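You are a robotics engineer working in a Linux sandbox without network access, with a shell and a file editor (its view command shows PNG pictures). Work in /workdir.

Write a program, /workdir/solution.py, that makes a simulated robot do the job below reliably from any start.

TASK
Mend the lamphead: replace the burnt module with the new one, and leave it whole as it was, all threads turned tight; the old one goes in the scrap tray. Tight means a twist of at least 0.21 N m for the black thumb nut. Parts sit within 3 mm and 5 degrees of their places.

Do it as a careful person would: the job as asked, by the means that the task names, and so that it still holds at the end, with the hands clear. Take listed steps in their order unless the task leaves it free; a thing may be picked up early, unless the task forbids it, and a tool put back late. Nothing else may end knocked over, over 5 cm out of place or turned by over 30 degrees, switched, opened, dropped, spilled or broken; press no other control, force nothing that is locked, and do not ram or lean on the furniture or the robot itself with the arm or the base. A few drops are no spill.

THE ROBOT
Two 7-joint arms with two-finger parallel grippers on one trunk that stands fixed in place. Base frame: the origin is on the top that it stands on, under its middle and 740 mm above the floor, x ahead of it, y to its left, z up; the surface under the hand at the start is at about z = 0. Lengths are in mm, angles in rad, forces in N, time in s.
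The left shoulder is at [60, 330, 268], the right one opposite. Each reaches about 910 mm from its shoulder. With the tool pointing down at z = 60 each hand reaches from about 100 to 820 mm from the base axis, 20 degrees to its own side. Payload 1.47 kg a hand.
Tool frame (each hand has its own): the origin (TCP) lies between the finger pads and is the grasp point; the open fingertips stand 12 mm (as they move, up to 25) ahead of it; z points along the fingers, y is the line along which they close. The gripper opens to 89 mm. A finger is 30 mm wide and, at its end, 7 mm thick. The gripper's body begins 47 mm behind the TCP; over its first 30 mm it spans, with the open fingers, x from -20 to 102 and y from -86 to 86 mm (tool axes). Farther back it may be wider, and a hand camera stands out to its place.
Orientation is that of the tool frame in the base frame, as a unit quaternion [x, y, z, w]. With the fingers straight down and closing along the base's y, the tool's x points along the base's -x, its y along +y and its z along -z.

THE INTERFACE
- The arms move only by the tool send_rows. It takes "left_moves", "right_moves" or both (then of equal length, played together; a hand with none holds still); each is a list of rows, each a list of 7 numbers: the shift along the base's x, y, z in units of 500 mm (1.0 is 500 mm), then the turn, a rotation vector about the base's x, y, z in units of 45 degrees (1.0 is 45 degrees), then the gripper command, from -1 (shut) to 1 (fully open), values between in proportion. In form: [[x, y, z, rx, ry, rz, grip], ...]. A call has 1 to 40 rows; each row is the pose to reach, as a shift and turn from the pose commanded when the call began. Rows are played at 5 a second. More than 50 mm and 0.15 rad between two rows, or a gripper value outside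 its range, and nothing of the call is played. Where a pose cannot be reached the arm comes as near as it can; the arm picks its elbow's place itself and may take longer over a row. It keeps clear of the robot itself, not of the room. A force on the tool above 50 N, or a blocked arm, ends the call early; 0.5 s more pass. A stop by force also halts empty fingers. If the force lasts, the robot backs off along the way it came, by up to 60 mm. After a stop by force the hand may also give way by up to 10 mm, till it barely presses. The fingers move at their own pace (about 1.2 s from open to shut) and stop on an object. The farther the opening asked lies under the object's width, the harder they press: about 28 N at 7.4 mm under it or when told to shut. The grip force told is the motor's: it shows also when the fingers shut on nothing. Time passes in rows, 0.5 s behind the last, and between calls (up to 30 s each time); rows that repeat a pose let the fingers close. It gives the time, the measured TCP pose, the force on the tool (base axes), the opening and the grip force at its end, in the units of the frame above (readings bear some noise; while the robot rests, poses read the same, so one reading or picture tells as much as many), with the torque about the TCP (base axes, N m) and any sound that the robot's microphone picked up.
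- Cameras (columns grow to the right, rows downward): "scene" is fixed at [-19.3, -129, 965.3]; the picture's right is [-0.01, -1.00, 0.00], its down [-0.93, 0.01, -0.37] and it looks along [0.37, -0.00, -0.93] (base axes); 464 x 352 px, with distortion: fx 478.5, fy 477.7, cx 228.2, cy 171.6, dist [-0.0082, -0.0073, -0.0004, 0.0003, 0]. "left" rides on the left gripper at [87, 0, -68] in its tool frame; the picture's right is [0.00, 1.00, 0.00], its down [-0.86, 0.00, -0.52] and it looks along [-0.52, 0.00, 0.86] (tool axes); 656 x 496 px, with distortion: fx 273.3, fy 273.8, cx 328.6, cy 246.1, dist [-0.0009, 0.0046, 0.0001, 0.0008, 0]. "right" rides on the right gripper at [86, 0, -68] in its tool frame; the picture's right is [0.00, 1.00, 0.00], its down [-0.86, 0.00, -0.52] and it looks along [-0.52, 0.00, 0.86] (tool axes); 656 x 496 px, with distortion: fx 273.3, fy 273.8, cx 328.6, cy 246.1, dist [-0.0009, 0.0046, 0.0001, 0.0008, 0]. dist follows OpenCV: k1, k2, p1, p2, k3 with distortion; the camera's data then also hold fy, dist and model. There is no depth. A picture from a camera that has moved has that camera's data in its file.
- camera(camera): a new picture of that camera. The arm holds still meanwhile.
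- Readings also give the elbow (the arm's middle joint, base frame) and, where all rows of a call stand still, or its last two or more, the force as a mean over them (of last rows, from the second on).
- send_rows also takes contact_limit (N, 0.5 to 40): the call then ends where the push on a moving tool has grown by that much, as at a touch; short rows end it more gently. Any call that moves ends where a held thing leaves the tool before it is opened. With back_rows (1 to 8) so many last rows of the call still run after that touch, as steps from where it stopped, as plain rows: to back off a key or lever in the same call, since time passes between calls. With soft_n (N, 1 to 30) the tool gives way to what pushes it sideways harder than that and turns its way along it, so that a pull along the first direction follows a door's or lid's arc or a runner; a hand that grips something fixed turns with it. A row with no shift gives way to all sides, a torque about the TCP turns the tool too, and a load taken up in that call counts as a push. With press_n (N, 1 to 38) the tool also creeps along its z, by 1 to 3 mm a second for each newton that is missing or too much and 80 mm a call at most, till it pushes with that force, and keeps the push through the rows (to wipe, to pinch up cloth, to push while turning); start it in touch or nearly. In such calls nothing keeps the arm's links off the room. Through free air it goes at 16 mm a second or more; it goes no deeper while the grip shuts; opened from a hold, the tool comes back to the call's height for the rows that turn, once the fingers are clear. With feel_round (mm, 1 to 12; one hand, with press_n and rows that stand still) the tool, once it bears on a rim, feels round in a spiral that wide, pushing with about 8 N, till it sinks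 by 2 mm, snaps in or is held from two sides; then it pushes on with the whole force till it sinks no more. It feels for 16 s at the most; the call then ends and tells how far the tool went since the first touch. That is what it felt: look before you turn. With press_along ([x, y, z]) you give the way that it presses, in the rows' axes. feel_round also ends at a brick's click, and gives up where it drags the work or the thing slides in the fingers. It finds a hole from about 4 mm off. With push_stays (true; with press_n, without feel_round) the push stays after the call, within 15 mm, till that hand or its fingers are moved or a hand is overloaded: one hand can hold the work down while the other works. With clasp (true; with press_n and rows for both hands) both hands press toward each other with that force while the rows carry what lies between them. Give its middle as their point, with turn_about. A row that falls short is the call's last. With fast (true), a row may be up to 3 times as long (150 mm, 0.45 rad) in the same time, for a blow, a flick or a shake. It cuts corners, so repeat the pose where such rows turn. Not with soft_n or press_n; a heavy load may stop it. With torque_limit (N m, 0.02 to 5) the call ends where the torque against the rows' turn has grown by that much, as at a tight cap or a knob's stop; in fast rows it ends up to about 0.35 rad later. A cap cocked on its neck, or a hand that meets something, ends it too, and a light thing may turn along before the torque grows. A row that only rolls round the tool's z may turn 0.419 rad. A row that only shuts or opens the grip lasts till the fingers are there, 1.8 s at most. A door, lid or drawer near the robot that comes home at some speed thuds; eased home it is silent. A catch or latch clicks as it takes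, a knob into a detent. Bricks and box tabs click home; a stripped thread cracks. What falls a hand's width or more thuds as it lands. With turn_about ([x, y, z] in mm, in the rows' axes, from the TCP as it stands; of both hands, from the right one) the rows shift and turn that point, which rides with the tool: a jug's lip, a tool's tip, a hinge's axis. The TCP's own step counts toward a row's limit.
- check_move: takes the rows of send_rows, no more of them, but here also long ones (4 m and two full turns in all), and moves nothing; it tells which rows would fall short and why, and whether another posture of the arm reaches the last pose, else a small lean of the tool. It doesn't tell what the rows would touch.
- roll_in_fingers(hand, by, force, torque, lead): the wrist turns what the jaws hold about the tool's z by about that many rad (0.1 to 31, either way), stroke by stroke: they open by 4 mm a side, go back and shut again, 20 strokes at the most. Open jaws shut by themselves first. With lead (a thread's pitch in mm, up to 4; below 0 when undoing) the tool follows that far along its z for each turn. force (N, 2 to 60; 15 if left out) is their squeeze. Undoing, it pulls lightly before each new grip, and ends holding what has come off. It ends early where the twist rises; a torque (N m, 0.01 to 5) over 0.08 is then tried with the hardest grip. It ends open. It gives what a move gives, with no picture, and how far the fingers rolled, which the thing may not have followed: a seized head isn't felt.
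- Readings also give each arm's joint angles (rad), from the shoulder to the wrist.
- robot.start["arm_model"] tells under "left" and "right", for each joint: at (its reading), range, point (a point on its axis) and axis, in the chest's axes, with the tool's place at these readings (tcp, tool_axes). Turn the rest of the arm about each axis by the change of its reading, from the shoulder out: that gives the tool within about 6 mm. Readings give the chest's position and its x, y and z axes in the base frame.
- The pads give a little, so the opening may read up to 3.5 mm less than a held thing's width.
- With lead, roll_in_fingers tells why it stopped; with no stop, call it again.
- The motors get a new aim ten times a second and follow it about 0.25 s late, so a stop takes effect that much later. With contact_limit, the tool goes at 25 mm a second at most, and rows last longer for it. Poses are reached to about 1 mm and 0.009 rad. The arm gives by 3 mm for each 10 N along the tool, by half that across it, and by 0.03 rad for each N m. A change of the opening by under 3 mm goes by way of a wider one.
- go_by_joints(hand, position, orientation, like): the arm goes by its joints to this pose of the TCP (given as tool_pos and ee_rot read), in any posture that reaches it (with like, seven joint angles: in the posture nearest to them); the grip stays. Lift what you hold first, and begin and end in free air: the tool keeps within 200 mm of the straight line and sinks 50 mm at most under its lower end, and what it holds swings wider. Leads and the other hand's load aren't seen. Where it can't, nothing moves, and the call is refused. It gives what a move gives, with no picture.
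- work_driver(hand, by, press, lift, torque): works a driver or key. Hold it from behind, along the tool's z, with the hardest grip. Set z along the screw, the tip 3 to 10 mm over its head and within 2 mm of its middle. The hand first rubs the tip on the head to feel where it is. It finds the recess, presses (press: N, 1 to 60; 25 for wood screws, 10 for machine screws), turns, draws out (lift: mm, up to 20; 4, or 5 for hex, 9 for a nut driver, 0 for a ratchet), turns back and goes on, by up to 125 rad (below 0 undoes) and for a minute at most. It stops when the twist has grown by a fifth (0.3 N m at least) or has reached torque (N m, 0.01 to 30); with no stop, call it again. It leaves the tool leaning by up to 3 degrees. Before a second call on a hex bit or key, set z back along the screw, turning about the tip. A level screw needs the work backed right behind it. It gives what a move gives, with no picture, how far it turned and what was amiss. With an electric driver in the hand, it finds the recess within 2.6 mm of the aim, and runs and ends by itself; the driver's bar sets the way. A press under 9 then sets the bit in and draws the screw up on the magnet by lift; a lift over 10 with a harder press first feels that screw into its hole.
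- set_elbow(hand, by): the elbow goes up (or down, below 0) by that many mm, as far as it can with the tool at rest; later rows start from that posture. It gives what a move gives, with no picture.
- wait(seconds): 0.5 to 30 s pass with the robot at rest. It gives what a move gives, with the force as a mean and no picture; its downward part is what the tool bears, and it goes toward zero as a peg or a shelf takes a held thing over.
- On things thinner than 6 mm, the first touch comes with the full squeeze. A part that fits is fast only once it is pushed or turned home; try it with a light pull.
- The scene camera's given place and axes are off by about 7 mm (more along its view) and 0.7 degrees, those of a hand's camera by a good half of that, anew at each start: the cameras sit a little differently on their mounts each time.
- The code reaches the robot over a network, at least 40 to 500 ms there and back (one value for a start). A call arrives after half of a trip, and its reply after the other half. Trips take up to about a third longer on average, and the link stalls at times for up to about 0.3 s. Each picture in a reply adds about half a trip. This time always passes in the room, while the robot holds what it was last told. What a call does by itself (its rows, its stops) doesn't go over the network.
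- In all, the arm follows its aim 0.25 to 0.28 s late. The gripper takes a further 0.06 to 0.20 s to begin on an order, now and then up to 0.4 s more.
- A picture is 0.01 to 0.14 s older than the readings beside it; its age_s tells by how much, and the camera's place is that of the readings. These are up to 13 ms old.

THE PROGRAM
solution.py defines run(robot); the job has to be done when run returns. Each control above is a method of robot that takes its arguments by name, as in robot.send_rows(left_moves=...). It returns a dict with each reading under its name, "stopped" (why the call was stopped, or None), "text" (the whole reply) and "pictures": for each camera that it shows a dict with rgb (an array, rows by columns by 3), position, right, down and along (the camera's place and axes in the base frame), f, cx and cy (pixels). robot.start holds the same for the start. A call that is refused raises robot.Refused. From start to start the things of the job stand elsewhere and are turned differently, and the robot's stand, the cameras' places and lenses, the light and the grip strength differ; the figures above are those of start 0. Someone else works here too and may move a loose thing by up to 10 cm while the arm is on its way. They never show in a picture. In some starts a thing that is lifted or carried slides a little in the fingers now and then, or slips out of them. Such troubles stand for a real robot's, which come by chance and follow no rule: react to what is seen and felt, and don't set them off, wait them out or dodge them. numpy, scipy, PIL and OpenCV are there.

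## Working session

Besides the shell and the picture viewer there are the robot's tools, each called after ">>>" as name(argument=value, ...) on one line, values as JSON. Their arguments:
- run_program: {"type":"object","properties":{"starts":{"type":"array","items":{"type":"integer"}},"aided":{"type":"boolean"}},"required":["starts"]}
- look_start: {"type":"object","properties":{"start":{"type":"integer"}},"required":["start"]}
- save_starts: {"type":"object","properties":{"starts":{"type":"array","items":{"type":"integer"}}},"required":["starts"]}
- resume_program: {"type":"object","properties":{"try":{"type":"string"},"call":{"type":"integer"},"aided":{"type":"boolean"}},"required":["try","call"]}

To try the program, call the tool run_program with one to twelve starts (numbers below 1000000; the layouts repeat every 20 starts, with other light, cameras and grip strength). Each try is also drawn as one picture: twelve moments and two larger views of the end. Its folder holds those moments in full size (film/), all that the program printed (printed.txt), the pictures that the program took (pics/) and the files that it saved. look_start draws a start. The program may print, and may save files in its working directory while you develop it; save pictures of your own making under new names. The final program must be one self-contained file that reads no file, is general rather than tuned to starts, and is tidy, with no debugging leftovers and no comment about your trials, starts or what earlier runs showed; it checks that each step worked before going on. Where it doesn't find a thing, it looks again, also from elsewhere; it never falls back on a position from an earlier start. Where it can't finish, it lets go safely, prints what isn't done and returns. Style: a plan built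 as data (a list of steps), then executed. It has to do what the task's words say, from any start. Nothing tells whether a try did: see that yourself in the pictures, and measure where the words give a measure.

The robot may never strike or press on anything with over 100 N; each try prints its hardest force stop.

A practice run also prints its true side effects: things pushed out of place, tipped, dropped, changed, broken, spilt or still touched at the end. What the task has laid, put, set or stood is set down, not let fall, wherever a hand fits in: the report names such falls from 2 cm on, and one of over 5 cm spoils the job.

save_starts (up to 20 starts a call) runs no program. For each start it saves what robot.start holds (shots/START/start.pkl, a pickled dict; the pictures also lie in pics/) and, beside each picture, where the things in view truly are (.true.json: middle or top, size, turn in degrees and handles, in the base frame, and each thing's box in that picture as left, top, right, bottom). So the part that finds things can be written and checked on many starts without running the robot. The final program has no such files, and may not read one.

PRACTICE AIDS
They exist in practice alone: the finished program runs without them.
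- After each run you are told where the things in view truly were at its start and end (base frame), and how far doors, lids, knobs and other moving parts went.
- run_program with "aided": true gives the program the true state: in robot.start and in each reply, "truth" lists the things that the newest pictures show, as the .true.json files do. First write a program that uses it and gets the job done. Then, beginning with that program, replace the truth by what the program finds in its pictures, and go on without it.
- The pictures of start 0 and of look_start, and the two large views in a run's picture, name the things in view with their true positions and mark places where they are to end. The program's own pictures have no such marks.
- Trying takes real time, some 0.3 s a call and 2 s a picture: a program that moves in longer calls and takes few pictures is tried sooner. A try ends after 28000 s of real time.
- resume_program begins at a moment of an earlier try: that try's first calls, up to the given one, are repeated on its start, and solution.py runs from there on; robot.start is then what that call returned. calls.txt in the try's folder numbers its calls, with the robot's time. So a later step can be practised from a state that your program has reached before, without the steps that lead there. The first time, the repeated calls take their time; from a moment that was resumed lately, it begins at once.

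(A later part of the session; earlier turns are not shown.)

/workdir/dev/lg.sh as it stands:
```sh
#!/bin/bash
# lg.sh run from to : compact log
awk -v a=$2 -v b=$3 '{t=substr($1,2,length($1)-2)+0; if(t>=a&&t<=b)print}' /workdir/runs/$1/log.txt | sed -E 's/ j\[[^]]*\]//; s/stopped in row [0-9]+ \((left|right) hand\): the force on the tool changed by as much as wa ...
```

>>> run_program(starts=[2,5,6,8,1,10,13,16,3], aided=true)

```text
start 2: the program ran to its end; ended at 1434 s after 731 calls; force stops 0; side effects: none; picture: runs/030_start2/film.png
truly, at the start (base frame, mm): module middle [250.0, 144.0, 51.0], turned -90.0 degrees; module middle [250.0, 100.0, 51.0], turned -90.0 degrees; module middle [352.0, -165.0, 6.0], turned 109.0 degrees; reflector block middle [250.0, 100.0, 64.0], turned -90.0 degrees; lens plate middle [250.0, 100.0, 77.0], turned -90.0 degrees; lamp hood middle [250.0, 100.0, 84.0], turned -90.0 degrees; black thumb nut middle [250.0, 180.0, 99.0], turned -90.0 degrees; black thumb nut middle [250.0, 20.0, 99.0], turned -90.0 degrees; burnt module middle [250.0, 56.0, 51.0], turned -90.0 degrees; scrap top [366.0, 32.0, 4.0], turned -112.0 degrees; lamphead leaflet middle [570.0, 45.0, 133.0], turned -94.0 degrees; scrap tray middle [366.0, 32.0, 15.0], turned -112.0 degrees
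truly, at the end (base frame, mm): 
[437] after first table 1.6 (426.1,439.8,0.0 y-29.7 l0.0,0.0)
[489] after second table 3.1 (400.1,231.3,0.0 y-123.8 l0.0,0.0)
[500] right: the left hand fell short of its goal
[625] righted table 0.0 (400.6,230.5,0.0 y-123.8 l0.0,0.0)
[668] dropped table 3.1 (466.9,217.2,0.0 y-90.0 l0.0,0.0)
[775] righted table 0.0 (400.0,231.3,0.0 y33.8 l0.0,0.0)
[820] dropped table 3.1 (467.9,184.9,0.0 y-22.5 l0.0,0.0)
[930] right: the fingers shut to 25 mm, not on the first nut
[1106] right: the first nut does not keep its place
[1426] right: the first nut is nowhere to be seen
Not done: right; drop; right

start 5: the program ran to its end; ended at 862 s after 435 calls; force stops 0; side effects: none; picture: runs/030_start5/film.png
truly, at the start (base frame, mm): module middle [200.0, -106.0, 51.0], turned -90.0 degrees; module middle [200.0, -150.0, 51.0], turned -90.0 degrees; module middle [260.0, -400.0, 6.0], turned 8.0 degrees; reflector block middle [200.0, -150.0, 64.0], turned -90.0 degrees; lens plate middle [200.0, -150.0, 77.0], turned -90.0 degrees; lamp hood middle [200.0, -150.0, 84.0], turned -90.0 degrees; black thumb nut middle [200.0, -70.0, 99.0], turned -90.0 degrees; black thumb nut middle [200.0, -230.0, 99.0], turned -90.0 degrees; burnt module middle [200.0, -194.0, 51.0], turned -90.0 degrees; scrap top [320.0, 120.0, 4.0], turned -90.0 degrees; lamphead leaflet middle [485.0, -228.0, 133.0], turned -85.0 degrees; scrap tray middle [320.0, 120.0, 15.0], turned -90.0 degrees
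truly, at the end (base frame, mm): module middle [200.0, -106.0, 51.0], turned -90.0 degrees; module middle [200.0, -150.0, 51.0], turned -90.0 degrees; module middle [260.0, -400.0, 6.0], turned 8.0 degrees; reflector block middle [200.0, -150.0, 64.0], turned -90.0 degrees; lens plate middle [200.0, -150.0, 77.0], turned -90.0 degrees; lamp hood middle [200.0, -150.0, 85.0], turned -90.0 degrees; black thumb nut middle [361.0, -519.0, 9.0], turned -85.0 degrees; black thumb nut middle [200.0, -230.0, 99.0], turned -90.0 degrees; burnt module middle [200.0, -194.0, 51.0], turned -90.0 degrees; scrap top [320.0, 120.0, 4.0], turned -90.0 degrees; lamphead leaflet middle [485.0, -228.0, 133.0], turned -85.0 degrees; strap clamp middle [279.0, 795.0, 5.0], turned 0.0 degrees
[417] after first table 1.6 (451.8,-602.7,0.0 y149.4 l0.0,0.0)
[463] after second table 1.6 (462.8,-597.2,0.0 y147.5 l0.0,0.0)
[519] righted table 0.0 (360.5,-519.8,0.0 y-61.9 l0.0,0.0)
[564] dropped table 0.0 (366.1,-511.1,0.0 y-22.5 l0.0,0.0)
[591] righted table 0.0 (361.2,-520.3,0.0 y-28.1 l0.0,0.0)
[636] dropped table 3.1 (418.6,-527.6,0.0 y-56.2 l0.0,0.0)
[750] righted table 0.0 (361.3,-519.2,0.0 y-140.1 l0.0,0.0)
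[802] dropped table 0.7 (359.8,-641.6,0.0 y-95.8 l0.0,0.0)
[862] righted table 0.0 (361.1,-519.4,0.0 y174.4 l0.0,0.0)
Done: the lamphead is mended, both nuts are tight and the burnt module is in the scrap tray.

start 6: the program ran to its end; ended at 1053 s after 593 calls; force stops 0; side effects: none; picture: runs/030_start6/film.png
truly, at the start (base frame, mm): module middle [250.0, -156.0, 51.0], turned -90.0 degrees; module middle [250.0, -200.0, 51.0], turned -90.0 degrees; module middle [439.0, -316.0, 6.0], turned 57.0 degrees; reflector block middle [250.0, -200.0, 64.0], turned -90.0 degrees; lens plate middle [250.0, -200.0, 77.0], turned -90.0 degrees; lamp hood middle [250.0, -200.0, 84.0], turned -90.0 degrees; black thumb nut middle [250.0, -120.0, 99.0], turned -90.0 degrees; black thumb nut middle [250.0, -280.0, 99.0], turned -90.0 degrees; burnt module middle [250.0, -244.0, 51.0], turned -90.0 degrees; scrap top [370.0, 70.0, 4.0], turned -90.0 degrees; scrap tray middle [370.0, 70.0, 15.0], turned -90.0 degrees; lamphead leaflet middle [593.0, -252.0, 133.0], turned -90.0 degrees
truly, at the end (base frame, mm): module middle [250.0, -200.0, 51.0], turned -90.0 degrees; module middle [439.0, -316.0, 6.0], turned 57.0 degrees; reflector block middle [250.0, -200.0, 64.0], turned -90.0 degrees; lens plate middle [250.0, -200.0, 77.0], turned -90.0 degrees; lamp hood middle [250.0, -200.0, 85.0], turned -90.0 degrees; black thumb nut middle [319.0, -560.0, 9.0], turned -20.0 degrees; black thumb nut middle [250.0, -280.0, 99.0], turned -90.0 degrees; burnt module middle [250.0, -244.0, 51.0], turned -90.0 degrees; scrap top [370.0, 70.0, 4.0], turned -90.0 degrees; strap clamp middle [329.0, 745.0, 5.0], turned 0.0 degrees; lamphead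 leaflet middle [593.0, -252.0, 133.0], turned -90.0 degrees; strap clamp middle [329.0, 800.0, 5.0], turned 0.0 degrees; brass thumb nut middle [230.0, 790.0, 9.0], turned -90.0 degrees
[424] after first table 1.6 (283.2,-666.6,0.0 y-27.8 l0.0,0.0)
[454] after second table 0.0 (330.5,-564.6,0.0 y-163.1 l0.0,0.0)
[478] right: the first nut does not keep its place
[606] righted table 0.0 (319.9,-560.6,0.0 y-5.8 l0.0,0.0)
[656] dropped table 3.1 (289.9,-528.6,0.0 y-22.5 l0.0,0.0)
[762] righted table 0.0 (321.0,-560.2,0.0 y121.7 l0.0,0.0)
[804] dropped table 3.1 (260.8,-573.7,0.0 y112.5 l0.0,0.0)
[908] righted table 0.0 (319.3,-559.5,0.0 y129.4 l0.0,0.0)
[950] dropped table 3.1 (369.1,-598.9,0.0 y135.0 l0.0,0.0)
[1053] righted table 0.0 (319.3,-560.5,0.0 y122.6 l0.0,0.0)
Done: the lamphead is mended, both nuts are tight and the burnt module is in the scrap tray.

start 8: the program ran to its end; ended at 652 s after 158 calls; force stops 0; side effects: none; picture: runs/030_start8/film.png
truly, at the start (base frame, mm): module middle [200.0, -106.0, 51.0], turned -90.0 degrees; module middle [200.0, -150.0, 51.0], turned -90.0 degrees; module middle [296.0, -101.0, 6.0], turned 37.0 degrees; reflector block middle [200.0, -150.0, 64.0], turned -90.0 degrees; lens plate middle [200.0, -150.0, 77.0], turned -90.0 degrees; lamp hood middle [200.0, -150.0, 84.0], turned -90.0 degrees; black thumb nut middle [200.0, -70.0, 99.0], turned -90.0 degrees; black thumb nut middle [200.0, -230.0, 99.0], turned -90.0 degrees; burnt module middle [200.0, -194.0, 51.0], turned -90.0 degrees; scrap top [320.0, 120.0, 4.0], turned -90.0 degrees; lamphead leaflet middle [527.0, -86.0, 133.0], turned -89.0 degrees; scrap tray middle [320.0, 120.0, 15.0], turned -90.0 degrees
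truly, at the end (base frame, mm): module middle [200.0, -106.0, 51.0], turned -90.0 degrees; module middle [200.0, -150.0, 51.0], turned -90.0 degrees; module middle [296.0, -101.0, 6.0], turned 37.0 degrees; reflector block middle [200.0, -150.0, 64.0], turned -90.0 degrees; lens plate middle [200.0, -150.0, 77.0], turned -90.0 degrees; lamp hood middle [290.0, -253.0, 6.0], turned -103.0 degrees; black thumb nut middle [400.0, -449.0, 9.0], turned 25.0 degrees; black thumb nut middle [325.0, -312.0, 9.0], turned -139.0 degrees; burnt module middle [200.0, -194.0, 51.0], turned -90.0 degrees; scrap top [320.0, 120.0, 4.0], turned -90.0 degrees; strap clamp middle [279.0, 795.0, 5.0], turned 0.0 degrees
[615] DROP hood (271.8,-247.1,105.6 y-96.0 l0.2,-0.0)
[618] take the hood off: the hood slipped out of the fingers
[643] take the hood off: neither hand can get at the hood
Not done: take the hood off; take the lens plate off; take the reflector off; put the reflector back; put the lens plate back; put the hood back; look the lamphead over

start 1: the program ran to its end; ended at 911 s after 304 calls; force stops 0; side effects: none; picture: runs/030_start1/film.png
truly, at the start (base frame, mm): module middle [200.0, -6.0, 51.0], turned -90.0 degrees; module middle [200.0, -50.0, 51.0], turned -90.0 degrees; module middle [162.0, -257.0, 6.0], turned 21.0 degrees; reflector block middle [200.0, -50.0, 64.0], turned -90.0 degrees; lens plate middle [200.0, -50.0, 77.0], turned -90.0 degrees; lamp hood middle [200.0, -50.0, 84.0], turned -90.0 degrees; black thumb nut middle [200.0, 30.0, 99.0], turned -90.0 degrees; black thumb nut middle [200.0, -130.0, 99.0], turned -90.0 degrees; burnt module middle [200.0, -94.0, 51.0], turned -90.0 degrees; scrap top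 [320.0, 220.0, 4.0], turned -90.0 degrees; lamphead leaflet middle [404.0, -137.0, 133.0], turned -86.0 degrees; scrap tray middle [320.0, 220.0, 15.0], turned -90.0 degrees
truly, at the end (base frame, mm): module middle [200.0, -6.0, 51.0], turned -90.0 degrees; module middle [200.0, -50.0, 51.0], turned -90.0 degrees; module middle [162.0, -257.0, 6.0], turned 21.0 degrees; reflector block middle [298.0, -197.0, 6.0], turned -86.0 degrees; lens plate middle [89.0, -83.0, 7.0], turned -108.0 degrees; lamp hood middle [299.0, -500.0, 6.0], turned 150.0 degrees; black thumb nut middle [220.0, -619.0, 9.0], turned 141.0 degrees; black thumb nut middle [61.0, -621.0, 9.0], turned -45.0 degrees; burnt module middle [200.0, -94.0, 51.0], turned -90.0 degrees; scrap top [320.0, 220.0, 4.0], turned -90.0 degrees
[633] DROP hood (200.2,-50.1,105.3 y-90.2 l0.0,0.2)
[637] take the hood off: the hood slipped out of the fingers
[706] DROP lens plate (199.5,-49.7,98.6 y-90.0 l0.0,-0.0)
[710] take the lens plate off: the lens plate slipped out of the fingers
[742] DROP lens plate (203.5,-83.3,120.7 y-105.9 l-0.2,0.1)
[858] DROP reflector (227.8,-157.1,133.5 y-107.2 l-0.1,-0.3)
[861] put the reflector back: the reflector slipped out of the fingers
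[895] put the reflector back: neither hand can get at the reflector
Not done: put the reflector back; put the lens plate back; put the hood back; look the lamphead over

start 10: the program ran to its end; ended at 1018 s after 322 calls; force stops 0; side effects: none; picture: runs/030_start10/film.png
truly, at the start (base frame, mm): module middle [250.0, -56.0, 51.0], turned -90.0 degrees; module middle [250.0, -100.0, 51.0], turned -90.0 degrees; module middle [359.0, -190.0, 6.0], turned -83.0 degrees; reflector block middle [250.0, -100.0, 64.0], turned -90.0 degrees; lens plate middle [250.0, -100.0, 77.0], turned -90.0 degrees; lamp hood middle [250.0, -100.0, 84.0], turned -90.0 degrees; black thumb nut middle [250.0, -20.0, 99.0], turned -90.0 degrees; black thumb nut middle [250.0, -180.0, 99.0], turned -90.0 degrees; burnt module middle [250.0, -144.0, 51.0], turned -90.0 degrees; scrap top [370.0, 170.0, 4.0], turned -90.0 degrees; lamphead leaflet middle [563.0, -26.0, 133.0], turned -84.0 degrees; scrap tray middle [370.0, 170.0, 15.0], turned -90.0 degrees
truly, at the end (base frame, mm): 
[629] DROP hood (250.1,-99.5,105.0 y-90.1 l-0.0,-0.0)
[633] take the hood off: the hood slipped out of the fingers
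[665] DROP hood (289.5,-147.2,127.8 y-91.1 l0.1,-0.1)
[760] DROP lens plate (290.8,-185.3,132.8 y-90.4 l-0.2,-0.2)
[764] take the lens plate off: the lens plate slipped out of the fingers
CRASH ValueError('zero-size array to reduction operation minimum which has no identity') (47, '_amin')

start 13: the program ran to its end; ended at 1169 s after 416 calls; force stops 0; side effects: none; picture: runs/030_start13/film.png
truly, at the start (base frame, mm): module middle [300.0, -106.0, 51.0], turned -90.0 degrees; module middle [300.0, -150.0, 51.0], turned -90.0 degrees; module middle [204.0, -163.0, 6.0], turned 119.0 degrees; reflector block middle [300.0, -150.0, 64.0], turned -90.0 degrees; lens plate middle [300.0, -150.0, 77.0], turned -90.0 degrees; lamp hood middle [300.0, -150.0, 84.0], turned -90.0 degrees; black thumb nut middle [300.0, -70.0, 99.0], turned -90.0 degrees; black thumb nut middle [300.0, -230.0, 99.0], turned -90.0 degrees; burnt module middle [300.0, -194.0, 51.0], turned -90.0 degrees; scrap top [420.0, 120.0, 4.0], turned -90.0 degrees; lamphead leaflet middle [627.0, -185.0, 133.0], turned -81.0 degrees; scrap tray middle [420.0, 120.0, 15.0], turned -90.0 degrees
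truly, at the end (base frame, mm): module middle [300.0, -106.0, 51.0], turned -90.0 degrees; module middle [300.0, -150.0, 51.0], turned -90.0 degrees; module middle [204.0, -163.0, 6.0], turned 119.0 degrees; reflector block middle [300.0, -149.0, 64.0], turned -90.0 degrees; lens plate middle [300.0, -149.0, 77.0], turned -90.0 degrees; lamp hood middle [301.0, -150.0, 85.0], turned -90.0 degrees; black thumb nut middle [450.0, -320.0, 9.0], turned -135.0 degrees; black thumb nut middle [311.0, -401.0, 9.0], turned 76.0 degrees; burnt module middle [300.0, -194.0, 51.0], turned -90.0 degrees; scrap top [420.0, 120.0, 4.0], turned -90.0 degrees; lamphead leaflet middle [627.0, -185.0, 133.0], turned -81.0 degrees; scrap tray middle [420.0, 120.0, 15.0], turned -90.0 degrees; strap clamp middle [379.0, 795.0, 5.0], turned 0.0 degrees; brass thumb nut middle [280.0, 840.0, 9.0], turned -90.0 degrees
[666] DROP lens plate (300.7,-150.2,96.2 y-90.0 l0.0,0.0)
[670] take the lens plate off: the lens plate slipped out of the fingers
[730] DROP reflector (299.7,-149.9,112.9 y-90.0 l0.1,-0.1)
[734] take the reflector off: the reflector slipped out of the fingers
[776] DROP reflector (313.6,-160.7,121.1 y-90.4 l0.0,0.2)
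[1012] DROP hood (354.9,-189.0,122.8 y-91.3 l0.3,0.0)
[1016] put the hood back: the hood slipped out of the fingers
Done: the lamphead is mended, both nuts are tight and the burnt module is in the scrap tray.

start 16: the program ran to its end; ended at 1525 s after 572 calls; force stops 0; side effects: none; picture: runs/030_start16/film.png
truly, at the start (base frame, mm): module middle [250.0, 44.0, 51.0], turned -90.0 degrees; module middle [250.0, 0.0, 51.0], turned -90.0 degrees; module middle [297.0, -300.0, 6.0], turned -17.0 degrees; reflector block middle [250.0, 0.0, 64.0], turned -90.0 degrees; lens plate middle [250.0, 0.0, 77.0], turned -90.0 degrees; lamp hood middle [250.0, 0.0, 84.0], turned -90.0 degrees; black thumb nut middle [250.0, 80.0, 99.0], turned -90.0 degrees; black thumb nut middle [250.0, -80.0, 99.0], turned -90.0 degrees; burnt module middle [250.0, -44.0, 51.0], turned -90.0 degrees; scrap top [370.0, 270.0, 4.0], turned -90.0 degrees; lamphead leaflet middle [581.0, -20.0, 133.0], turned -87.0 degrees; scrap tray middle [370.0, 270.0, 15.0], turned -90.0 degrees
truly, at the end (base frame, mm): module middle [250.0, 44.0, 51.0], turned -90.0 degrees; module middle [250.0, 0.0, 51.0], turned -90.0 degrees; module middle [297.0, -300.0, 6.0], turned -17.0 degrees; reflector block middle [250.0, 1.0, 64.0], turned -90.0 degrees; lens plate middle [249.0, 1.0, 77.0], turned -90.0 degrees; lamp hood middle [328.0, -2.0, 6.0], turned -89.0 degrees; black thumb nut middle [400.0, -157.0, 9.0], turned -134.0 degrees; black thumb nut middle [398.0, -320.0, 9.0], turned 43.0 degrees; burnt module middle [250.0, -44.0, 51.0], turned -90.0 degrees; scrap top [370.0, 270.0, 4.0], turned -90.0 degrees
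[385] unscrew the first nut: the first nut does not come off (the twist at the wrist rose to the torque asked for)
[434] unscrew the first nut: the first nut does not come off (it turns too hard, or the strokes slip, at about 0.58 N m)
[477] unscrew the first nut: the first nut does not come off (the twist at the wrist rose to the torque asked for)
[858] DROP hood (250.8,1.2,109.7 y-90.2 l-0.0,0.0)
[862] take the hood off: the hood slipped out of the fingers
[898] DROP hood (250.1,-1.1,122.1 y-89.7 l0.0,0.0)
[993] DROP reflector (250.5,-0.8,97.9 y-90.2 l0.1,-0.1)
[996] take the reflector off: the reflector slipped out of the fingers
[1194] DROP reflector (308.9,-9.4,90.0 y148.1 l-0.0,0.1)
[1366] DROP lens plate (308.7,-94.9,110.3 y-109.6 l-0.1,0.1)
Not done: put the hood back; look the lamphead over

start 3: the program ran to its end; ended at 789 s after 224 calls; force stops 0; side effects: none; picture: runs/030_start3/film.png
truly, at the start (base frame, mm): module middle [300.0, 94.0, 51.0], turned -90.0 degrees; module middle [300.0, 50.0, 51.0], turned -90.0 degrees; module middle [240.0, -145.0, 6.0], turned 31.0 degrees; reflector block middle [300.0, 50.0, 64.0], turned -90.0 degrees; lens plate middle [300.0, 50.0, 77.0], turned -90.0 degrees; lamp hood middle [300.0, 50.0, 84.0], turned -90.0 degrees; black thumb nut middle [300.0, 130.0, 99.0], turned -90.0 degrees; black thumb nut middle [300.0, -30.0, 99.0], turned -90.0 degrees; burnt module middle [300.0, 6.0, 51.0], turned -90.0 degrees; scrap top [403.0, 12.0, 4.0], turned 96.0 degrees; lamphead leaflet middle [579.0, 64.0, 133.0], turned -90.0 degrees; scrap tray middle [403.0, 12.0, 15.0], turned 96.0 degrees
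truly, at the end (base frame, mm): module middle [300.0, 94.0, 51.0], turned -90.0 degrees; module middle [300.0, 50.0, 51.0], turned -90.0 degrees; module middle [240.0, -145.0, 6.0], turned 31.0 degrees; reflector block middle [462.0, 134.0, 18.0], turned -84.0 degrees; lens plate middle [500.0, 440.0, 7.0], turned -90.0 degrees; lamp hood middle [389.0, 199.0, 6.0], turned -30.0 degrees; black thumb nut middle [359.0, 420.0, 9.0], turned 135.0 degrees; black thumb nut middle [431.0, 274.0, 9.0], turned -92.0 degrees; burnt module middle [300.0, 6.0, 51.0], turned -90.0 degrees; scrap top [402.0, 11.0, 4.0], turned 96.0 degrees
[623] DROP hood (336.2,167.3,130.0 y-89.6 l-0.0,0.0)
[627] take the hood off: the hood slipped out of the fingers
[703] DROP reflector (300.4,50.4,99.5 y-90.0 l0.0,0.0)
[707] take the reflector off: the reflector slipped out of the fingers
[743] DROP reflector (322.7,105.1,131.4 y-88.9 l-0.2,0.0)
[773] take the reflector off: neither hand can get at the reflector
Not done: take the reflector off; put the reflector back; put the lens plate back; put the hood back; look the lamphead over
```

```bash
cd /workdir; grep -A14 Traceback runs/030_start10/log.txt | tail -12 | cut -c1-200; tail -8 runs/030_start10/log.txt | cut -c1-200; echo; dev/lg.sh 030_start16 140 560 230 | grep -E 'roll|=====|!!!|set_fing|go_by|camera' | head -40
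```

```text
         ~~~~^^^^^^^
  File "solution.py", line 1626, in run
    if not carry_out(robot, job, *step):
           ~~~~~~~~~^^^^^^^^^^^^^^^^^^^
  File "solution.py", line 1615, in carry_out
    if attempt(robot, what, step, job, *arguments):
       ~~~~~~~^^^^^^^^^^^^^^^^^^^^^^^^^^^^^^^^^^^^
  File "solution.py", line 1693, in attempt
    action(*arguments)
    ~~~~~~^^^^^^^^^^^^
  File "solution.py", line 1464, in stack
    ready = self.check_rest()
    return single_group(input[mask], masked_positions)
    result += [positions[vals == vals.min()][0]]
                                 ~~~~~~~~^^
    return umr_minimum(a, axis, None, out, keepdims, initial, where)
ValueError: zero-size array to reduction operation minimum which has no identity


[152] camera [-3.9120e-01  1.8055e+00  4.1102e+00 -9.0000e-04  2.9000e-03  2.2000e-03] (250,0.1,0.0 y-90.0)
[152] ===== choose a place for the nuts
[152] ===== unscrew the first nut
[176] set_fingers 0 -> None  @(250.1,80,118.1 y-115.1 l-0.1,0.1) op29.7 F[-3.4, 1.3, 1]
[241] roll -31 -> [15.36 ]  @(249.7,79.8,121.8 y45.0 l-0.4,0.5) op44.9 F[-0.6, 0.6, -0.5]
[317] roll -31 -> [15.71 ]  @(249.4,79.4,123.3 y44.8 l-0.2,-0.3) op44.5 F[0.2, -0.4, 0.1]
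[385] roll -31 -> [9.91 the twist at the wrist rose to the torque asked for]  @(249.7,79.6,121.6 y-82.3 l1,0.1) op44.5 F[0.5, -0.2, -0.4]
[385] !!!!! unscrew the first nut the first nut does not come off (the twist at the wrist rose to the torque asked for)
[385] ===== free the hands
[387] ===== unscrew the first nut
[401] set_fingers 0 -> None  @(250.2,80.7,116.8 y-114.7) op29.7 F[0.2, -0.7, -0.1]
[434] roll -31 -> [3.53 it turns too hard, or the strokes slip, at about 0.58 N m]  @(250.1,79.7,117.6 y-53.0 l0.3,-0.0) op44.5 F[-0.5, -0.4, 0.7]
[434] !!!!! unscrew the first nut the first nut does not come off (it turns too hard, or the strokes slip, at about 0.58 N m)
[434] ===== free the hands
[437] ===== unscrew the first nut
[446] set_fingers 0 -> None  @(250,79.9,117.3 y-114.9 l0.1,-0.1) op29.5 F[2.7, -1.3, -0.2]
[477] roll -31 -> [3.53 the twist at the wrist rose to the torque asked for]  @(249.9,80.4,117.3 y-74.5 l-0.1,-0.1) op44.1 F[0.1, -0.8, 0]
[477] !!!!! unscrew the first nut the first nut does not come off (the twist at the wrist rose to the torque asked for)
[477] ===== free the hands
[479] ===== unscrew the first nut
[489] set_fingers 0 -> None  @(249.9,79.8,117.3 y-115.2 l0.5,-0.1) op29.5 F[2.2, -0.3, 0.8]
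[520] roll -31 -> [3.54 the twist at the wrist rose to the torque asked for]  @(250,80.2,118.1 y-74.7 l0,0.2) op44.0 F[0.1, 0, 0.1]
[520] !!!!! unscrew the first nut the first nut does not come off (the twist at the wrist rose to the torque asked for)
[520] ===== free the hands
[522] ===== unscrew the first nut
[532] set_fingers 0 -> None  @(250.3,80.8,116.7 y-114.8 l-0.1,-0.4) op29.4 F[-1.5, 1.1, -0.1]
```

```bash
cd /workdir; dev/lg.sh 030_start16 520 860 200 | grep -E 'roll|=====|!!!|set_fing|go_by|look' | head -30; echo; dev/lg.sh 030_start16 165 400 260 | head -20; grep -n 'roll_in' runs/030_start16/calls.txt | head -8 | cut -c1-400; echo; grep -h 'roll ' runs/02[2379]_*/log.txt runs/030*/log.txt | grep -E 'roll (left|right) -31' | sed -E 's/.*-> \[([0-9.]+) ([^]]*)\].*/\1 \2/' | awk '{k=$2" "$3" "$4" "$5; n[k]++; s[k]=s[k]" "int($1)} END{for(k in n) print n[k],k,":",substr(s[k],1,200)}'
```

```text
[520] roll -31 -> [3.54 the twist at the wrist rose to the torque asked for]  @(250,80.2,118.1 y-74.7 l0,0.2) op44.0 F[0.1, 0, 0.1]
[520] !!!!! unscrew the first nut the first nut does not come off (the twist at the wrist rose to the torque asked for)
[520] ===== free the hands
[522] ===== unscrew the first nut
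[532] set_fingers 0 -> None  @(250.3,80.8,116.7 y-114.8 l-0.1,-0.4) op29.4 F[-1.5, 1.1, -0.1]
[563] roll -31 -> [3.54 the twist at the wrist rose to the torque asked for]  @(249.9,80.2,117.5 y-74.5 l0.1,-0.1) op44.2 F[-0.5, 0.3, -0.3]
[563] !!!!! unscrew the first nut the first nut does not come off (the twist at the wrist rose to the torque asked for)
[563] ===== free the hands
[565] ===== unscrew the first nut
[575] set_fingers 0 -> None  @(249.5,78.7,117.1 y-114.4 l-0.5,0.1) op29.4 F[-2.7, 0.4, 0.5]
[598] roll -31 -> [6.46 it has come off its thread and is still held]  @(250.7,81,123.1 y75.3 l0.2,-0.1) op29.4 F[0, 0.5, -0.6]
[624] set_fingers 44 -> None  @(381,79.8,25.0 y-120.0) op43.5 F[-0.7, 0.5, 0.2]
[626] look 20 (381.1,79.3,75.4 y-120.0) nut[381, 80, 9]y-146.0t0
[626] ===== unscrew the second nut
[638] set_fingers 0 -> None  @(249,-81.4,118.0 y-126.8 l0.2,0.1) op29.6 F[0.4, 0, 0.2]
[703] roll -31 -> [15.18 ]  @(250,-80.2,120.1 y23.0 l0.8,-0.0) op44.2 F[-0.3, 0, -0.7]
[779] roll -31 -> [16.58 ]  @(249.9,-80.4,122.9 y72.8 l0.5,0.1) op44.0 F[0.5, -0.2, 0.1]
[811] roll -31 -> [6.28 it has come off its thread and is still held]  @(249.9,-79.9,126.4 y72.9 l-0.1,0.2) op28.6 F[-0.1, -0.4, 0.1]
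[841] set_fingers 44 -> None  @(401,-318.7,25.0 y179.9 l-0.1,-0.0) op44.2 F[0.3, -0.3, 0.1]
[842] look 21 (398,-318.8,76.2 y179.9 l-0.1,0.1) module[297, -300, 6]y-17.0t0 nut[401, -319, 9]y45.0t0
[842] ===== take the hood off
[856] set_fingers 0 -> None  @(250.7,0.3,91.1 y-90.2 l0.1,0.2) op56.0 F[0.6, -1.1, -0.4]
[860] set_fingers 64.00 -> None  @(250.7,1.3,121.6 y-90.2 l0.1,0.2) op63.8 F[-0.2, 0, -0.7]

[166] move (249.9,80.1,137.5 y-114.9) -> None  @(251.3,79.3,137.1 y-114.7 l-0.2,-0.1) op46.2 F[0.8, -0.9, -0.3]
[167] move (249.9,80.1,137.5 y-114.9) -> None  @(248.9,79.6,138.1 y-114.7 l0.3,0.3) op46.2 F[0.4, 0.1, -0.2]
[168] move (249.7,80,137.6 y-114.8 l0.1,0.1) -> None  @(249.6,80.7,138.5 y-115.3 l-0.2,-0.1) op46.2 F[0.3, -0.4, 0.1]
[169] move (249.9,80.2,137.7 y-114.9) -> None  @(249.6,80.4,136.0 y-114.7 l-0.2,-0.3) op46.2 F[0.4, -0.7, 0.5]
[170] move (249.8,80.2,137.1 y-114.8 l-0.1,-0.1) -> None  @(249.1,80.1,136.8 y-114.7) op46.2 F[0.4, -0.9, -0.1]
[171] move (249.7,80.1,137.3 y-114.8) -> None  @(249.5,81.2,138.4 y-114.7 l0.1,0.1) op46.2 F[0.6, -0.4, 0]
[172] move (249.8,80.5,137.9 y-114.8) -> None  @(250.5,80.8,138.0 y-114.7 l0.1,0.1) op46.2 F[0.3, 0.3, 0.1]
[175] move (249.9,80.1,117.5 y-114.9) -> None  @(251.9,78.8,117.6 y-114.7 l0.1,0.1) op46.2 F[0, 0.1, 0.8]
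[176] set_fingers 0 -> None  @(250.1,80,118.1 y-115.1 l-0.1,0.1) op29.7 F[-3.4, 1.3, 1]
[241] roll -31 -> [15.36 ]  @(249.7,79.8,121.8 y45.0 l-0.4,0.5) op44.9 F[-0.6, 0.6, -0.5]
[242] move (249.7,79.8,119.6 y45.0 l-0.4,0.5) -> None  @(249.8,80,120.2 y45.0 l-0.4,0.5) op44.9 F[0.2, -0.2, 0.3]
[317] roll -31 -> [15.71 ]  @(249.4,79.4,123.3 y44.8 l-0.2,-0.3) op44.5 F[0.2, -0.4, 0.1]
[318] move (249.4,79.4,119.6 y44.8 l-0.2,-0.3) -> None  @(249.2,78.6,119.4 y44.8 l-0.2,-0.3) op44.5 F[0.6, -1.1, 0]
[385] roll -31 -> [9.91 the twist at the wrist rose to the torque asked for]  @(249.7,79.6,121.6 y-82.3 l1,0.1) op44.5 F[0.5, -0.2, -0.4]
[385] !!!!! unscrew the first nut the first nut does not come off (the twist at the wrist rose to the torque asked for)
[385] ===== free the hands
[387] move (249.7,79.6,146.6 y-82.3 l1,0.1) -> None  @(249.6,80.7,147.2 y-82.3 l1.1,0.2) op44.5 F[0.2, -0.5, -0.6]
[387] ===== unscrew the first nut
[390] move (249.9,80.1,149.7 y-114.9) -> None  @(249.6,79,149.5 y-115.0 l0.2,-0.1) op45.6 F[-0.5, -0.2, 0.4]
[391] move (249.9,80.1,137.5 y-114.9) -> None  @(250.3,79.2,136.9 y-115.0 l-0.3,-0.1) op45.6 F[0.3, -0.2, -0.2]
87:87 241.2 s roll_in_fingers
89:89 316.6 s roll_in_fingers
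91:91 384.9 s roll_in_fingers
104:104 434.3 s roll_in_fingers
112:112 476.8 s roll_in_fingers
121:121 520.0 s roll_in_fingers
130:130 563.1 s roll_in_fingers
139:139 598.3 s roll_in_fingers

67 it has come off :  6 6 11 12 6 12 6 9 6 9 9 6 6 9 6 6 9 6 6 6 9 6 6 6 12 6 9 6 9 9 6 6 9 6 6 9 6 6 9 6 12 9 6 9 6 6 9 9 9 6 6 6 9 6 9 6 9 6 6 6 6 6 9 6 6 6 12
134     :  16 15 16 15 15 12 14 12 16 15 15 12 16 15 15 15 16 15 16 12 15 15 16 15 16 15 15 15 16 15 16 15 15 15 16 15 16 15 16 15 15 15 16 15 16 15 16 15 15 12 16 15 15 15 16 15 15 15 16 15 16 15 16 15 15 15 1
1 it turns too hard, :  3
4 the twist at the :  9 3 3 3
```

```bash
cd /workdir; cat > solution.py <<'EOF'
import numpy as np
def run(robot):
    def show(w, r):
        print(w, r["left_tool_pos"], r["left_opening"], r["left_ft_force"], r["left_wrist_torque"], r.get("fingers rolled"), (r["stopped"] or "")[:70])
    def look():
        r = robot.camera(camera="left")
        print("   ", [(t["centre"], t["yaw"], t["tilt"], t.get("foot_top_z")) for t in r["truth"] if "black" in t["name"]])
    show("start", robot.start); print(robot.start["text"][:700]); look()
    show("shut", robot.send_rows(left_moves=[[0, 0, 0, 0, 0, 0, -1]] * 3)); look()
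    r = robot.send_rows(left_moves=[[0, 0, 1.5 * k / 500, 0, 0, 0, -1] for k in range(1, 11)], contact_limit=8); show("pull", r); look()
EOF
```

```text
(no output)
```

>>> resume_program(try="030_start16", call=91, aided=true)

```text
start 16: the program ran to its end; ended at 391 s after 5 calls; force stops 0; side effects: none; picture: runs/031_start16/film.png
truly, at the start (base frame, mm): module middle [250.0, 44.0, 51.0], turned -90.0 degrees; module middle [250.0, 0.0, 51.0], turned -90.0 degrees; module middle [297.0, -300.0, 6.0], turned -17.0 degrees; reflector block middle [250.0, 0.0, 64.0], turned -90.0 degrees; lens plate middle [250.0, 0.0, 77.0], turned -90.0 degrees; lamp hood middle [250.0, 0.0, 84.0], turned -90.0 degrees; black thumb nut middle [250.0, 80.0, 99.0], turned -90.0 degrees; black thumb nut middle [250.0, -80.0, 99.0], turned -90.0 degrees; burnt module middle [250.0, -44.0, 51.0], turned -90.0 degrees; scrap top [370.0, 270.0, 4.0], turned -90.0 degrees; lamphead leaflet middle [581.0, -20.0, 133.0], turned -87.0 degrees; scrap tray middle [370.0, 270.0, 15.0], turned -90.0 degrees
truly, at the end (base frame, mm): module middle [250.0, 0.0, 51.0], turned -90.0 degrees; module middle [297.0, -300.0, 6.0], turned -17.0 degrees; reflector block middle [250.0, 0.0, 64.0], turned -90.0 degrees; lens plate middle [250.0, 0.0, 77.0], turned -90.0 degrees; lamp hood middle [250.0, 0.0, 85.0], turned -90.0 degrees; black thumb nut middle [250.0, 80.0, 106.0], turned 66.0 degrees; black thumb nut middle [250.0, -80.0, 99.0], turned -90.0 degrees; burnt module middle [250.0, -44.0, 51.0], turned -90.0 degrees; scrap top [370.0, 270.0, 4.0], turned -90.0 degrees; scrap tray middle [370.0, 270.0, 15.0], turned -90.0 degrees; lamphead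 leaflet middle [581.0, -20.0, 133.0], turned -87.0 degrees
start [330.8, 599.8, 379.7] 88.9 [-0.2, -0.1, 0.2] [0.01, -0.01, 0.0] -9.913 the twist at the wrist rose to the torque asked for
time_s: 384.9
left_tool_pos: [330.8, 599.8, 379.7]
left_ee_rot: [0.707, 0.707, 0.0, -0.004]
left_ft_force: [-0.2, -0.1, 0.2]
left_mean force: [-0.07, 0.03, 0.03]
left_wrist_torque: [0.01, -0.01, 0.0]
left_opening: 88.9
left_grip_force: 0.1
left_joint angles: [-0.48, -0.319, -0.241, 1.92, -0.082, 1.534, 0.866]
left_elbow: [17.3, 319.0, 562.4]
right_tool_pos: [249.8, 79.5, 121.4]
right_ee_rot: [0.658, 0.753, 0.007, 0.004]
right_ft_force: [0.6, -0.3, 0.0]
right_mean force: [0.06, -0.05, 0.14]
right_wrist_torque: [-0.01, 0.01, 0.03]
right_opening: 44.5
right_grip_force: 0.1
right_joint angles: [0.538, 0.099, 0.611, 2.276, -0.099, 0.775, -0.489]
right_elbow: [107.2, -266.6, 556.3]
chest position:
    [([250.0, 80.0, 106.0], 66.0, 0, [97.0, 115.0]), ([250.0, -80.0, 99.0], -90.0, 0, [90.0, 108.0])]
shut [330.8, 599.8, 379.7] 0.0 [-0.1, 0.3, -0.4] [0.0, -0.02, -0.02] None 
    [([250.0, 80.0, 106.0], 66.0, 0, [97.0, 115.0]), ([250.0, -80.0, 99.0], -90.0, 0, [90.0, 108.0])]
pull [330.5, 599.6, 394.4] 0.0 [-1.0, 0.7, 0.2] [-0.03, 0.0, -0.02] None 
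    [([250.0, 80.0, 106.0], 66.0, 0, [97.0, 115.0]), ([250.0, -80.0, 99.0], -90.0, 0, [90.0, 108.0])]
```

```bash
cd /workdir; sed -i 's/left/right/g; s/; print(robot.start\["text"\]\[:700\])//' solution.py; cat solution.py | tail -4
```

```text
        print("   ", [(t["centre"], t["yaw"], t["tilt"], t.get("foot_top_z")) for t in r["truth"] if "black" in t["name"]])
    show("start", robot.start); look()
    show("shut", robot.send_rows(right_moves=[[0, 0, 0, 0, 0, 0, -1]] * 3)); look()
    r = robot.send_rows(right_moves=[[0, 0, 1.5 * k / 500, 0, 0, 0, -1] for k in range(1, 11)], contact_limit=8); show("pull", r); look()
```

>>> resume_program(try="030_start16", call=91, aided=true)

```text
start 16: the program ran to its end; ended at 390 s after 5 calls; force stops 0; side effects: ch nut0 is still touched; picture: runs/032_start16/film.png
truly, at the start (base frame, mm): module middle [250.0, 44.0, 51.0], turned -90.0 degrees; module middle [250.0, 0.0, 51.0], turned -90.0 degrees; module middle [297.0, -300.0, 6.0], turned -17.0 degrees; reflector block middle [250.0, 0.0, 64.0], turned -90.0 degrees; lens plate middle [250.0, 0.0, 77.0], turned -90.0 degrees; lamp hood middle [250.0, 0.0, 84.0], turned -90.0 degrees; black thumb nut middle [250.0, 80.0, 99.0], turned -90.0 degrees; black thumb nut middle [250.0, -80.0, 99.0], turned -90.0 degrees; burnt module middle [250.0, -44.0, 51.0], turned -90.0 degrees; scrap top [370.0, 270.0, 4.0], turned -90.0 degrees; lamphead leaflet middle [581.0, -20.0, 133.0], turned -87.0 degrees; scrap tray middle [370.0, 270.0, 15.0], turned -90.0 degrees
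truly, at the end (base frame, mm): module middle [297.0, -300.0, 6.0], turned -17.0 degrees; reflector block middle [250.0, 0.0, 64.0], turned -90.0 degrees; lens plate middle [250.0, 0.0, 77.0], turned -90.0 degrees; lamp hood middle [250.0, 0.0, 85.0], turned -90.0 degrees; black thumb nut middle [250.0, 80.0, 121.0], turned 66.0 degrees; black thumb nut middle [250.0, -80.0, 99.0], turned -90.0 degrees; burnt module middle [250.0, -44.0, 51.0], turned -90.0 degrees; scrap top [370.0, 270.0, 4.0], turned -90.0 degrees; scrap tray middle [370.0, 270.0, 15.0], turned -90.0 degrees; lamphead leaflet middle [581.0, -20.0, 133.0], turned -87.0 degrees
start [249.8, 79.5, 121.4] 44.5 [0.6, -0.3, 0.0] [-0.01, 0.01, 0.03] -9.913 the twist at the wrist rose to the torque asked for
    [([250.0, 80.0, 106.0], 66.0, 0, [97.0, 115.0]), ([250.0, -80.0, 99.0], -90.0, 0, [90.0, 108.0])]
shut [249.8, 79.5, 121.4] 29.9 [0.1, 0.5, 0.0] [0.01, 0.01, 0.0] None 
    [([250.0, 80.0, 106.0], 66.0, 0, [97.0, 115.0]), ([250.0, -80.0, 99.0], -90.0, 0, [90.0, 108.0])]
pull [249.9, 79.4, 136.6] 29.9 [0.2, -0.4, -0.2] [0.01, 0.01, -0.03] None 
    [([250.0, 80.0, 121.0], 66.0, 0, [112.0, 130.0]), ([250.0, -80.0, 99.0], -90.0, 0, [90.0, 108.0])]
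```

```bash
cd /workdir; dev/lg.sh 030_start2 860 1110 170 | grep -vE 'move|no way|search|raise_el' | awk '/fit_nut/{printf "%s ", $NF; next} {print}' | cut -c1-230 | head -60
```

```text
[865] look 65 (448.3,168.6,170.6 y-142.1 l0.3,0.1) nut[468, 185, 9]y-49.0t180
[868] look 66 (464,162.4,149.4 y-102.2 l-0.1,-0.1) nut[468, 185, 9]y-49.0t180
[875] look 67 (443.5,193.4,150.4 y160.4 l-0.2,-0.2) nut[468, 185, 9]y-49.0t180
[882] look 68 (480.3,208,167.6 y63.3 l0.2,0.1) nut[468, 185, 9]y-49.0t180
0.48] 0.47] 0.30] 0.60] [882] measure . first nut [view66 view67 view68] (468.5,185.7,0.0 y-78.8) -> True (467.9,185,0.0 y78.8)dark tilt3.1
[890] look 69 (451,189.6,70.7 y168.8 l-0.2,25.9) nut[468, 185, 9]y-49.0t180
0.79] 0.70] 0.50] 0.62] [890] sight . first nut view69 110 -> False (467.9,185,0.0 y78.8)dark tilt3.1
[895] look 70 (447.3,169.5,169.7 y-142.4 l0.1,-0.0) nut[468, 185, 9]y-49.0t180
[898] look 71 (462.7,160.2,150.2 y-101.9) nut[468, 185, 9]y-49.0t180
[905] look 72 (442.1,194.3,150.6 y160.5 l0.1,-0.3) nut[468, 185, 9]y-49.0t180
[912] look 73 (477.6,208.8,163.2 y62.8 l0.2,0.1) nut[468, 185, 9]y-49.0t180
0.57] 0.56] 0.32] 0.69] [912] measure . first nut [view71 view72 view73] (466.7,185.8,0.0 y78.8) -> True (467.7,184.8,0.0 y78.7)dark tilt3.1
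[921] look 74 (451,188.7,70.5 y168.8 l-0.2,25.7) nut[468, 185, 9]y-49.0t180
0.70] 0.63] 0.44] 0.65] [921] sight . first nut view74 110 -> True (468.5,184,0.0 y78.8)dark tilt3.1
[928] set_fingers 0 -> None  @(450.8,186.2,33.4 y168.8 l0.5,25.6) op25.1 F[-2.6, 0.6, 10]
[930] set_fingers 46 -> None  @(450.7,186.7,33.2 y168.9 l0.5,25.6) op46.0 F[0, -0.1, -0.2]
[930] !!!!! the fingers shut to 25 mm, not on the first nut
[930] ===== free the hands
[932] ===== right
[936] look 75 (450.1,168.6,170.6 y-142.3 l0.1,0.1) nut[469, 182, 9]y-44.0t180
[940] look 76 (460.9,158.4,150.3 y-102.7 l-0.1,0.2) nut[469, 182, 9]y-44.0t180
[946] look 77 (444.1,190.6,148.6 y160.5 l-0.1,-0.4) nut[469, 182, 9]y-44.0t180
[953] look 78 (478.5,205.7,165.8 y62.5 l0.1,0.1) nut[469, 182, 9]y-44.0t180
0.54] 0.50] 0.31] 0.66] [953] measure . first nut [view76 view77 view78] (467.3,182.8,0.0 y78.8) -> True (468.4,182.6,0.0 y67.5)dark tilt3.1
[963] look 79 (451,180.5,72.4 y-172.5 l0.1,26.1) nut[469, 182, 9]y-44.0t180
0.72] 0.64] 0.46] 0.59] [963] sight . first nut view79 110 -> False (468.4,182.6,0.0 y67.5)dark tilt3.1
[966] look 80 (449,166.6,169.4 y-142.6 l0.1,-0.3) nut[469, 182, 9]y-44.0t180
[970] look 81 (461.3,159.7,149.5 y-102.7 l-0.3,0.1) nut[469, 182, 9]y-44.0t180
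[977] look 82 (443,191,150.5 y160.4) nut[469, 182, 9]y-44.0t180
[983] look 83 (479.9,206.5,164.9 y62.9 l0.1,0.2) nut[469, 182, 9]y-44.0t180
0.56] 0.51] 0.32] 0.68] [983] measure . first nut [view81 view82 view83] (467.2,183.4,0.0 y67.5) -> True (468.5,182.3,0.0 y45.0)dark tilt3.1
[992] look 84 (450.9,188.1,71.5 y164.7 l-0.3,25.4) nut[469, 182, 9]y-44.0t180
0.75] 0.62] 0.41] 0.60] [992] sight . first nut view84 110 -> False (468.5,182.3,0.0 y45.0)dark tilt3.1
[997] look 85 (448.1,166.2,171.1 y-142.2) nut[469, 182, 9]y-44.0t180
[1001] look 86 (464.4,157.8,148.7 y-102.8 l-0,0.2) nut[469, 182, 9]y-44.0t180
[1008] look 87 (445.6,191.8,149.8 y160.4 l0.1,0.0) nut[469, 182, 9]y-44.0t180
[1016] look 88 (480.4,205.9,169.7 y63.0 l0.1,0.1) nut[469, 182, 9]y-44.0t180
0.59] 0.55] 0.33] 0.71] [1016] measure . first nut [view86 view87 view88] (469.3,183.1,0.0 y45.0) -> True (468.5,182.4,0.0 y67.5)dark tilt3.1
[1025] look 89 (450.5,181.1,70.8 y-172.6 l-0.2,26.0) nut[469, 182, 9]y-44.0t180
0.75] 0.65] 0.46] 0.62] [1025] sight . first nut view89 110 -> False (468.5,182.4,0.0 y67.5)dark tilt3.1
[1029] look 90 (449.6,165.4,170.0 y-142.6 l-0,-0.4) nut[469, 182, 9]y-44.0t180
[1032] look 91 (462.9,158.9,150.4 y-102.6 l-0,0.2) nut[469, 182, 9]y-44.0t180
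[1039] look 92 (446.6,191.9,149.1 y160.5 l0.1,-0.1) nut[469, 182, 9]y-44.0t180
[1046] look 93 (480.1,205.7,170.0 y63.1 l0.1,0.1) nut[469, 182, 9]y-44.0t180
0.53] 0.53] 0.29] 0.66] [1046] measure . first nut [view91 view92 view93] (469.3,183.2,0.0 y67.5) -> True (468.6,182.5,0.0 y67.5)dark tilt3.1
[1055] look 94 (451.3,180.3,71.6 y-172.7 l-0.3,25.6) nut[469, 182, 9]y-44.0t180
0.74] 0.66] 0.48] 0.60] [1055] sight . first nut view94 110 -> False (468.6,182.5,0.0 y67.5)dark tilt3.1
[1059] look 95 (447.5,167.4,170.3 y-142.4 l0.3,0.3) nut[469, 182, 9]y-44.0t180
[1062] look 96 (462.7,157.8,149.9 y-102.8 l-0.2,-0.1) nut[469, 182, 9]y-44.0t180
[1069] look 97 (444,193.2,149.9 y160.4 l0,-0.2) nut[469, 182, 9]y-44.0t180
[1076] look 98 (478.8,205.7,165.6 y63.2 l0.2,0.1) nut[469, 182, 9]y-44.0t180
0.58] 0.53] 0.29] 0.68] [1076] measure . first nut [view96 view97 view98] (467.4,183.3,0.0 y67.5) -> True (468.5,182.4,0.0 y67.5)dark tilt3.1
[1085] look 99 (450.8,179.9,71.1 y-173.1 l-0.3,25.9) nut[469, 182, 9]y-44.0t180
0.76] 0.65] 0.49] 0.60] [1085] sight . first nut view99 110 -> False (468.5,182.4,0.0 y67.5)dark tilt3.1
[1088] look 100 (449.7,167.5,171.5 y-142.4 l-0.1,-0.2) nut[469, 182, 9]y-44.0t180
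[1092] look 101 (463,157.9,149.5 y-102.3 l-0.1,0.2) nut[469, 182, 9]y-44.0t180
[1099] look 102 (445.4,191.9,149.2 y160.4 l0.1,-0.1) nut[469, 182, 9]y-44.0t180
[1106] look 103 (481.2,205.1,170.3 y62.9 l0.2,0.0) nut[469, 182, 9]y-44.0t180
0.62] 0.61] 0.26] 0.73] [1106] measure . first nut [view101 view102 view103] (469.3,183.2,0.0 y67.5) -> True (468.2,182.4,0.0 y146.3)dark tilt3.1
[1106] !!!!! the first nut does not keep its place
```

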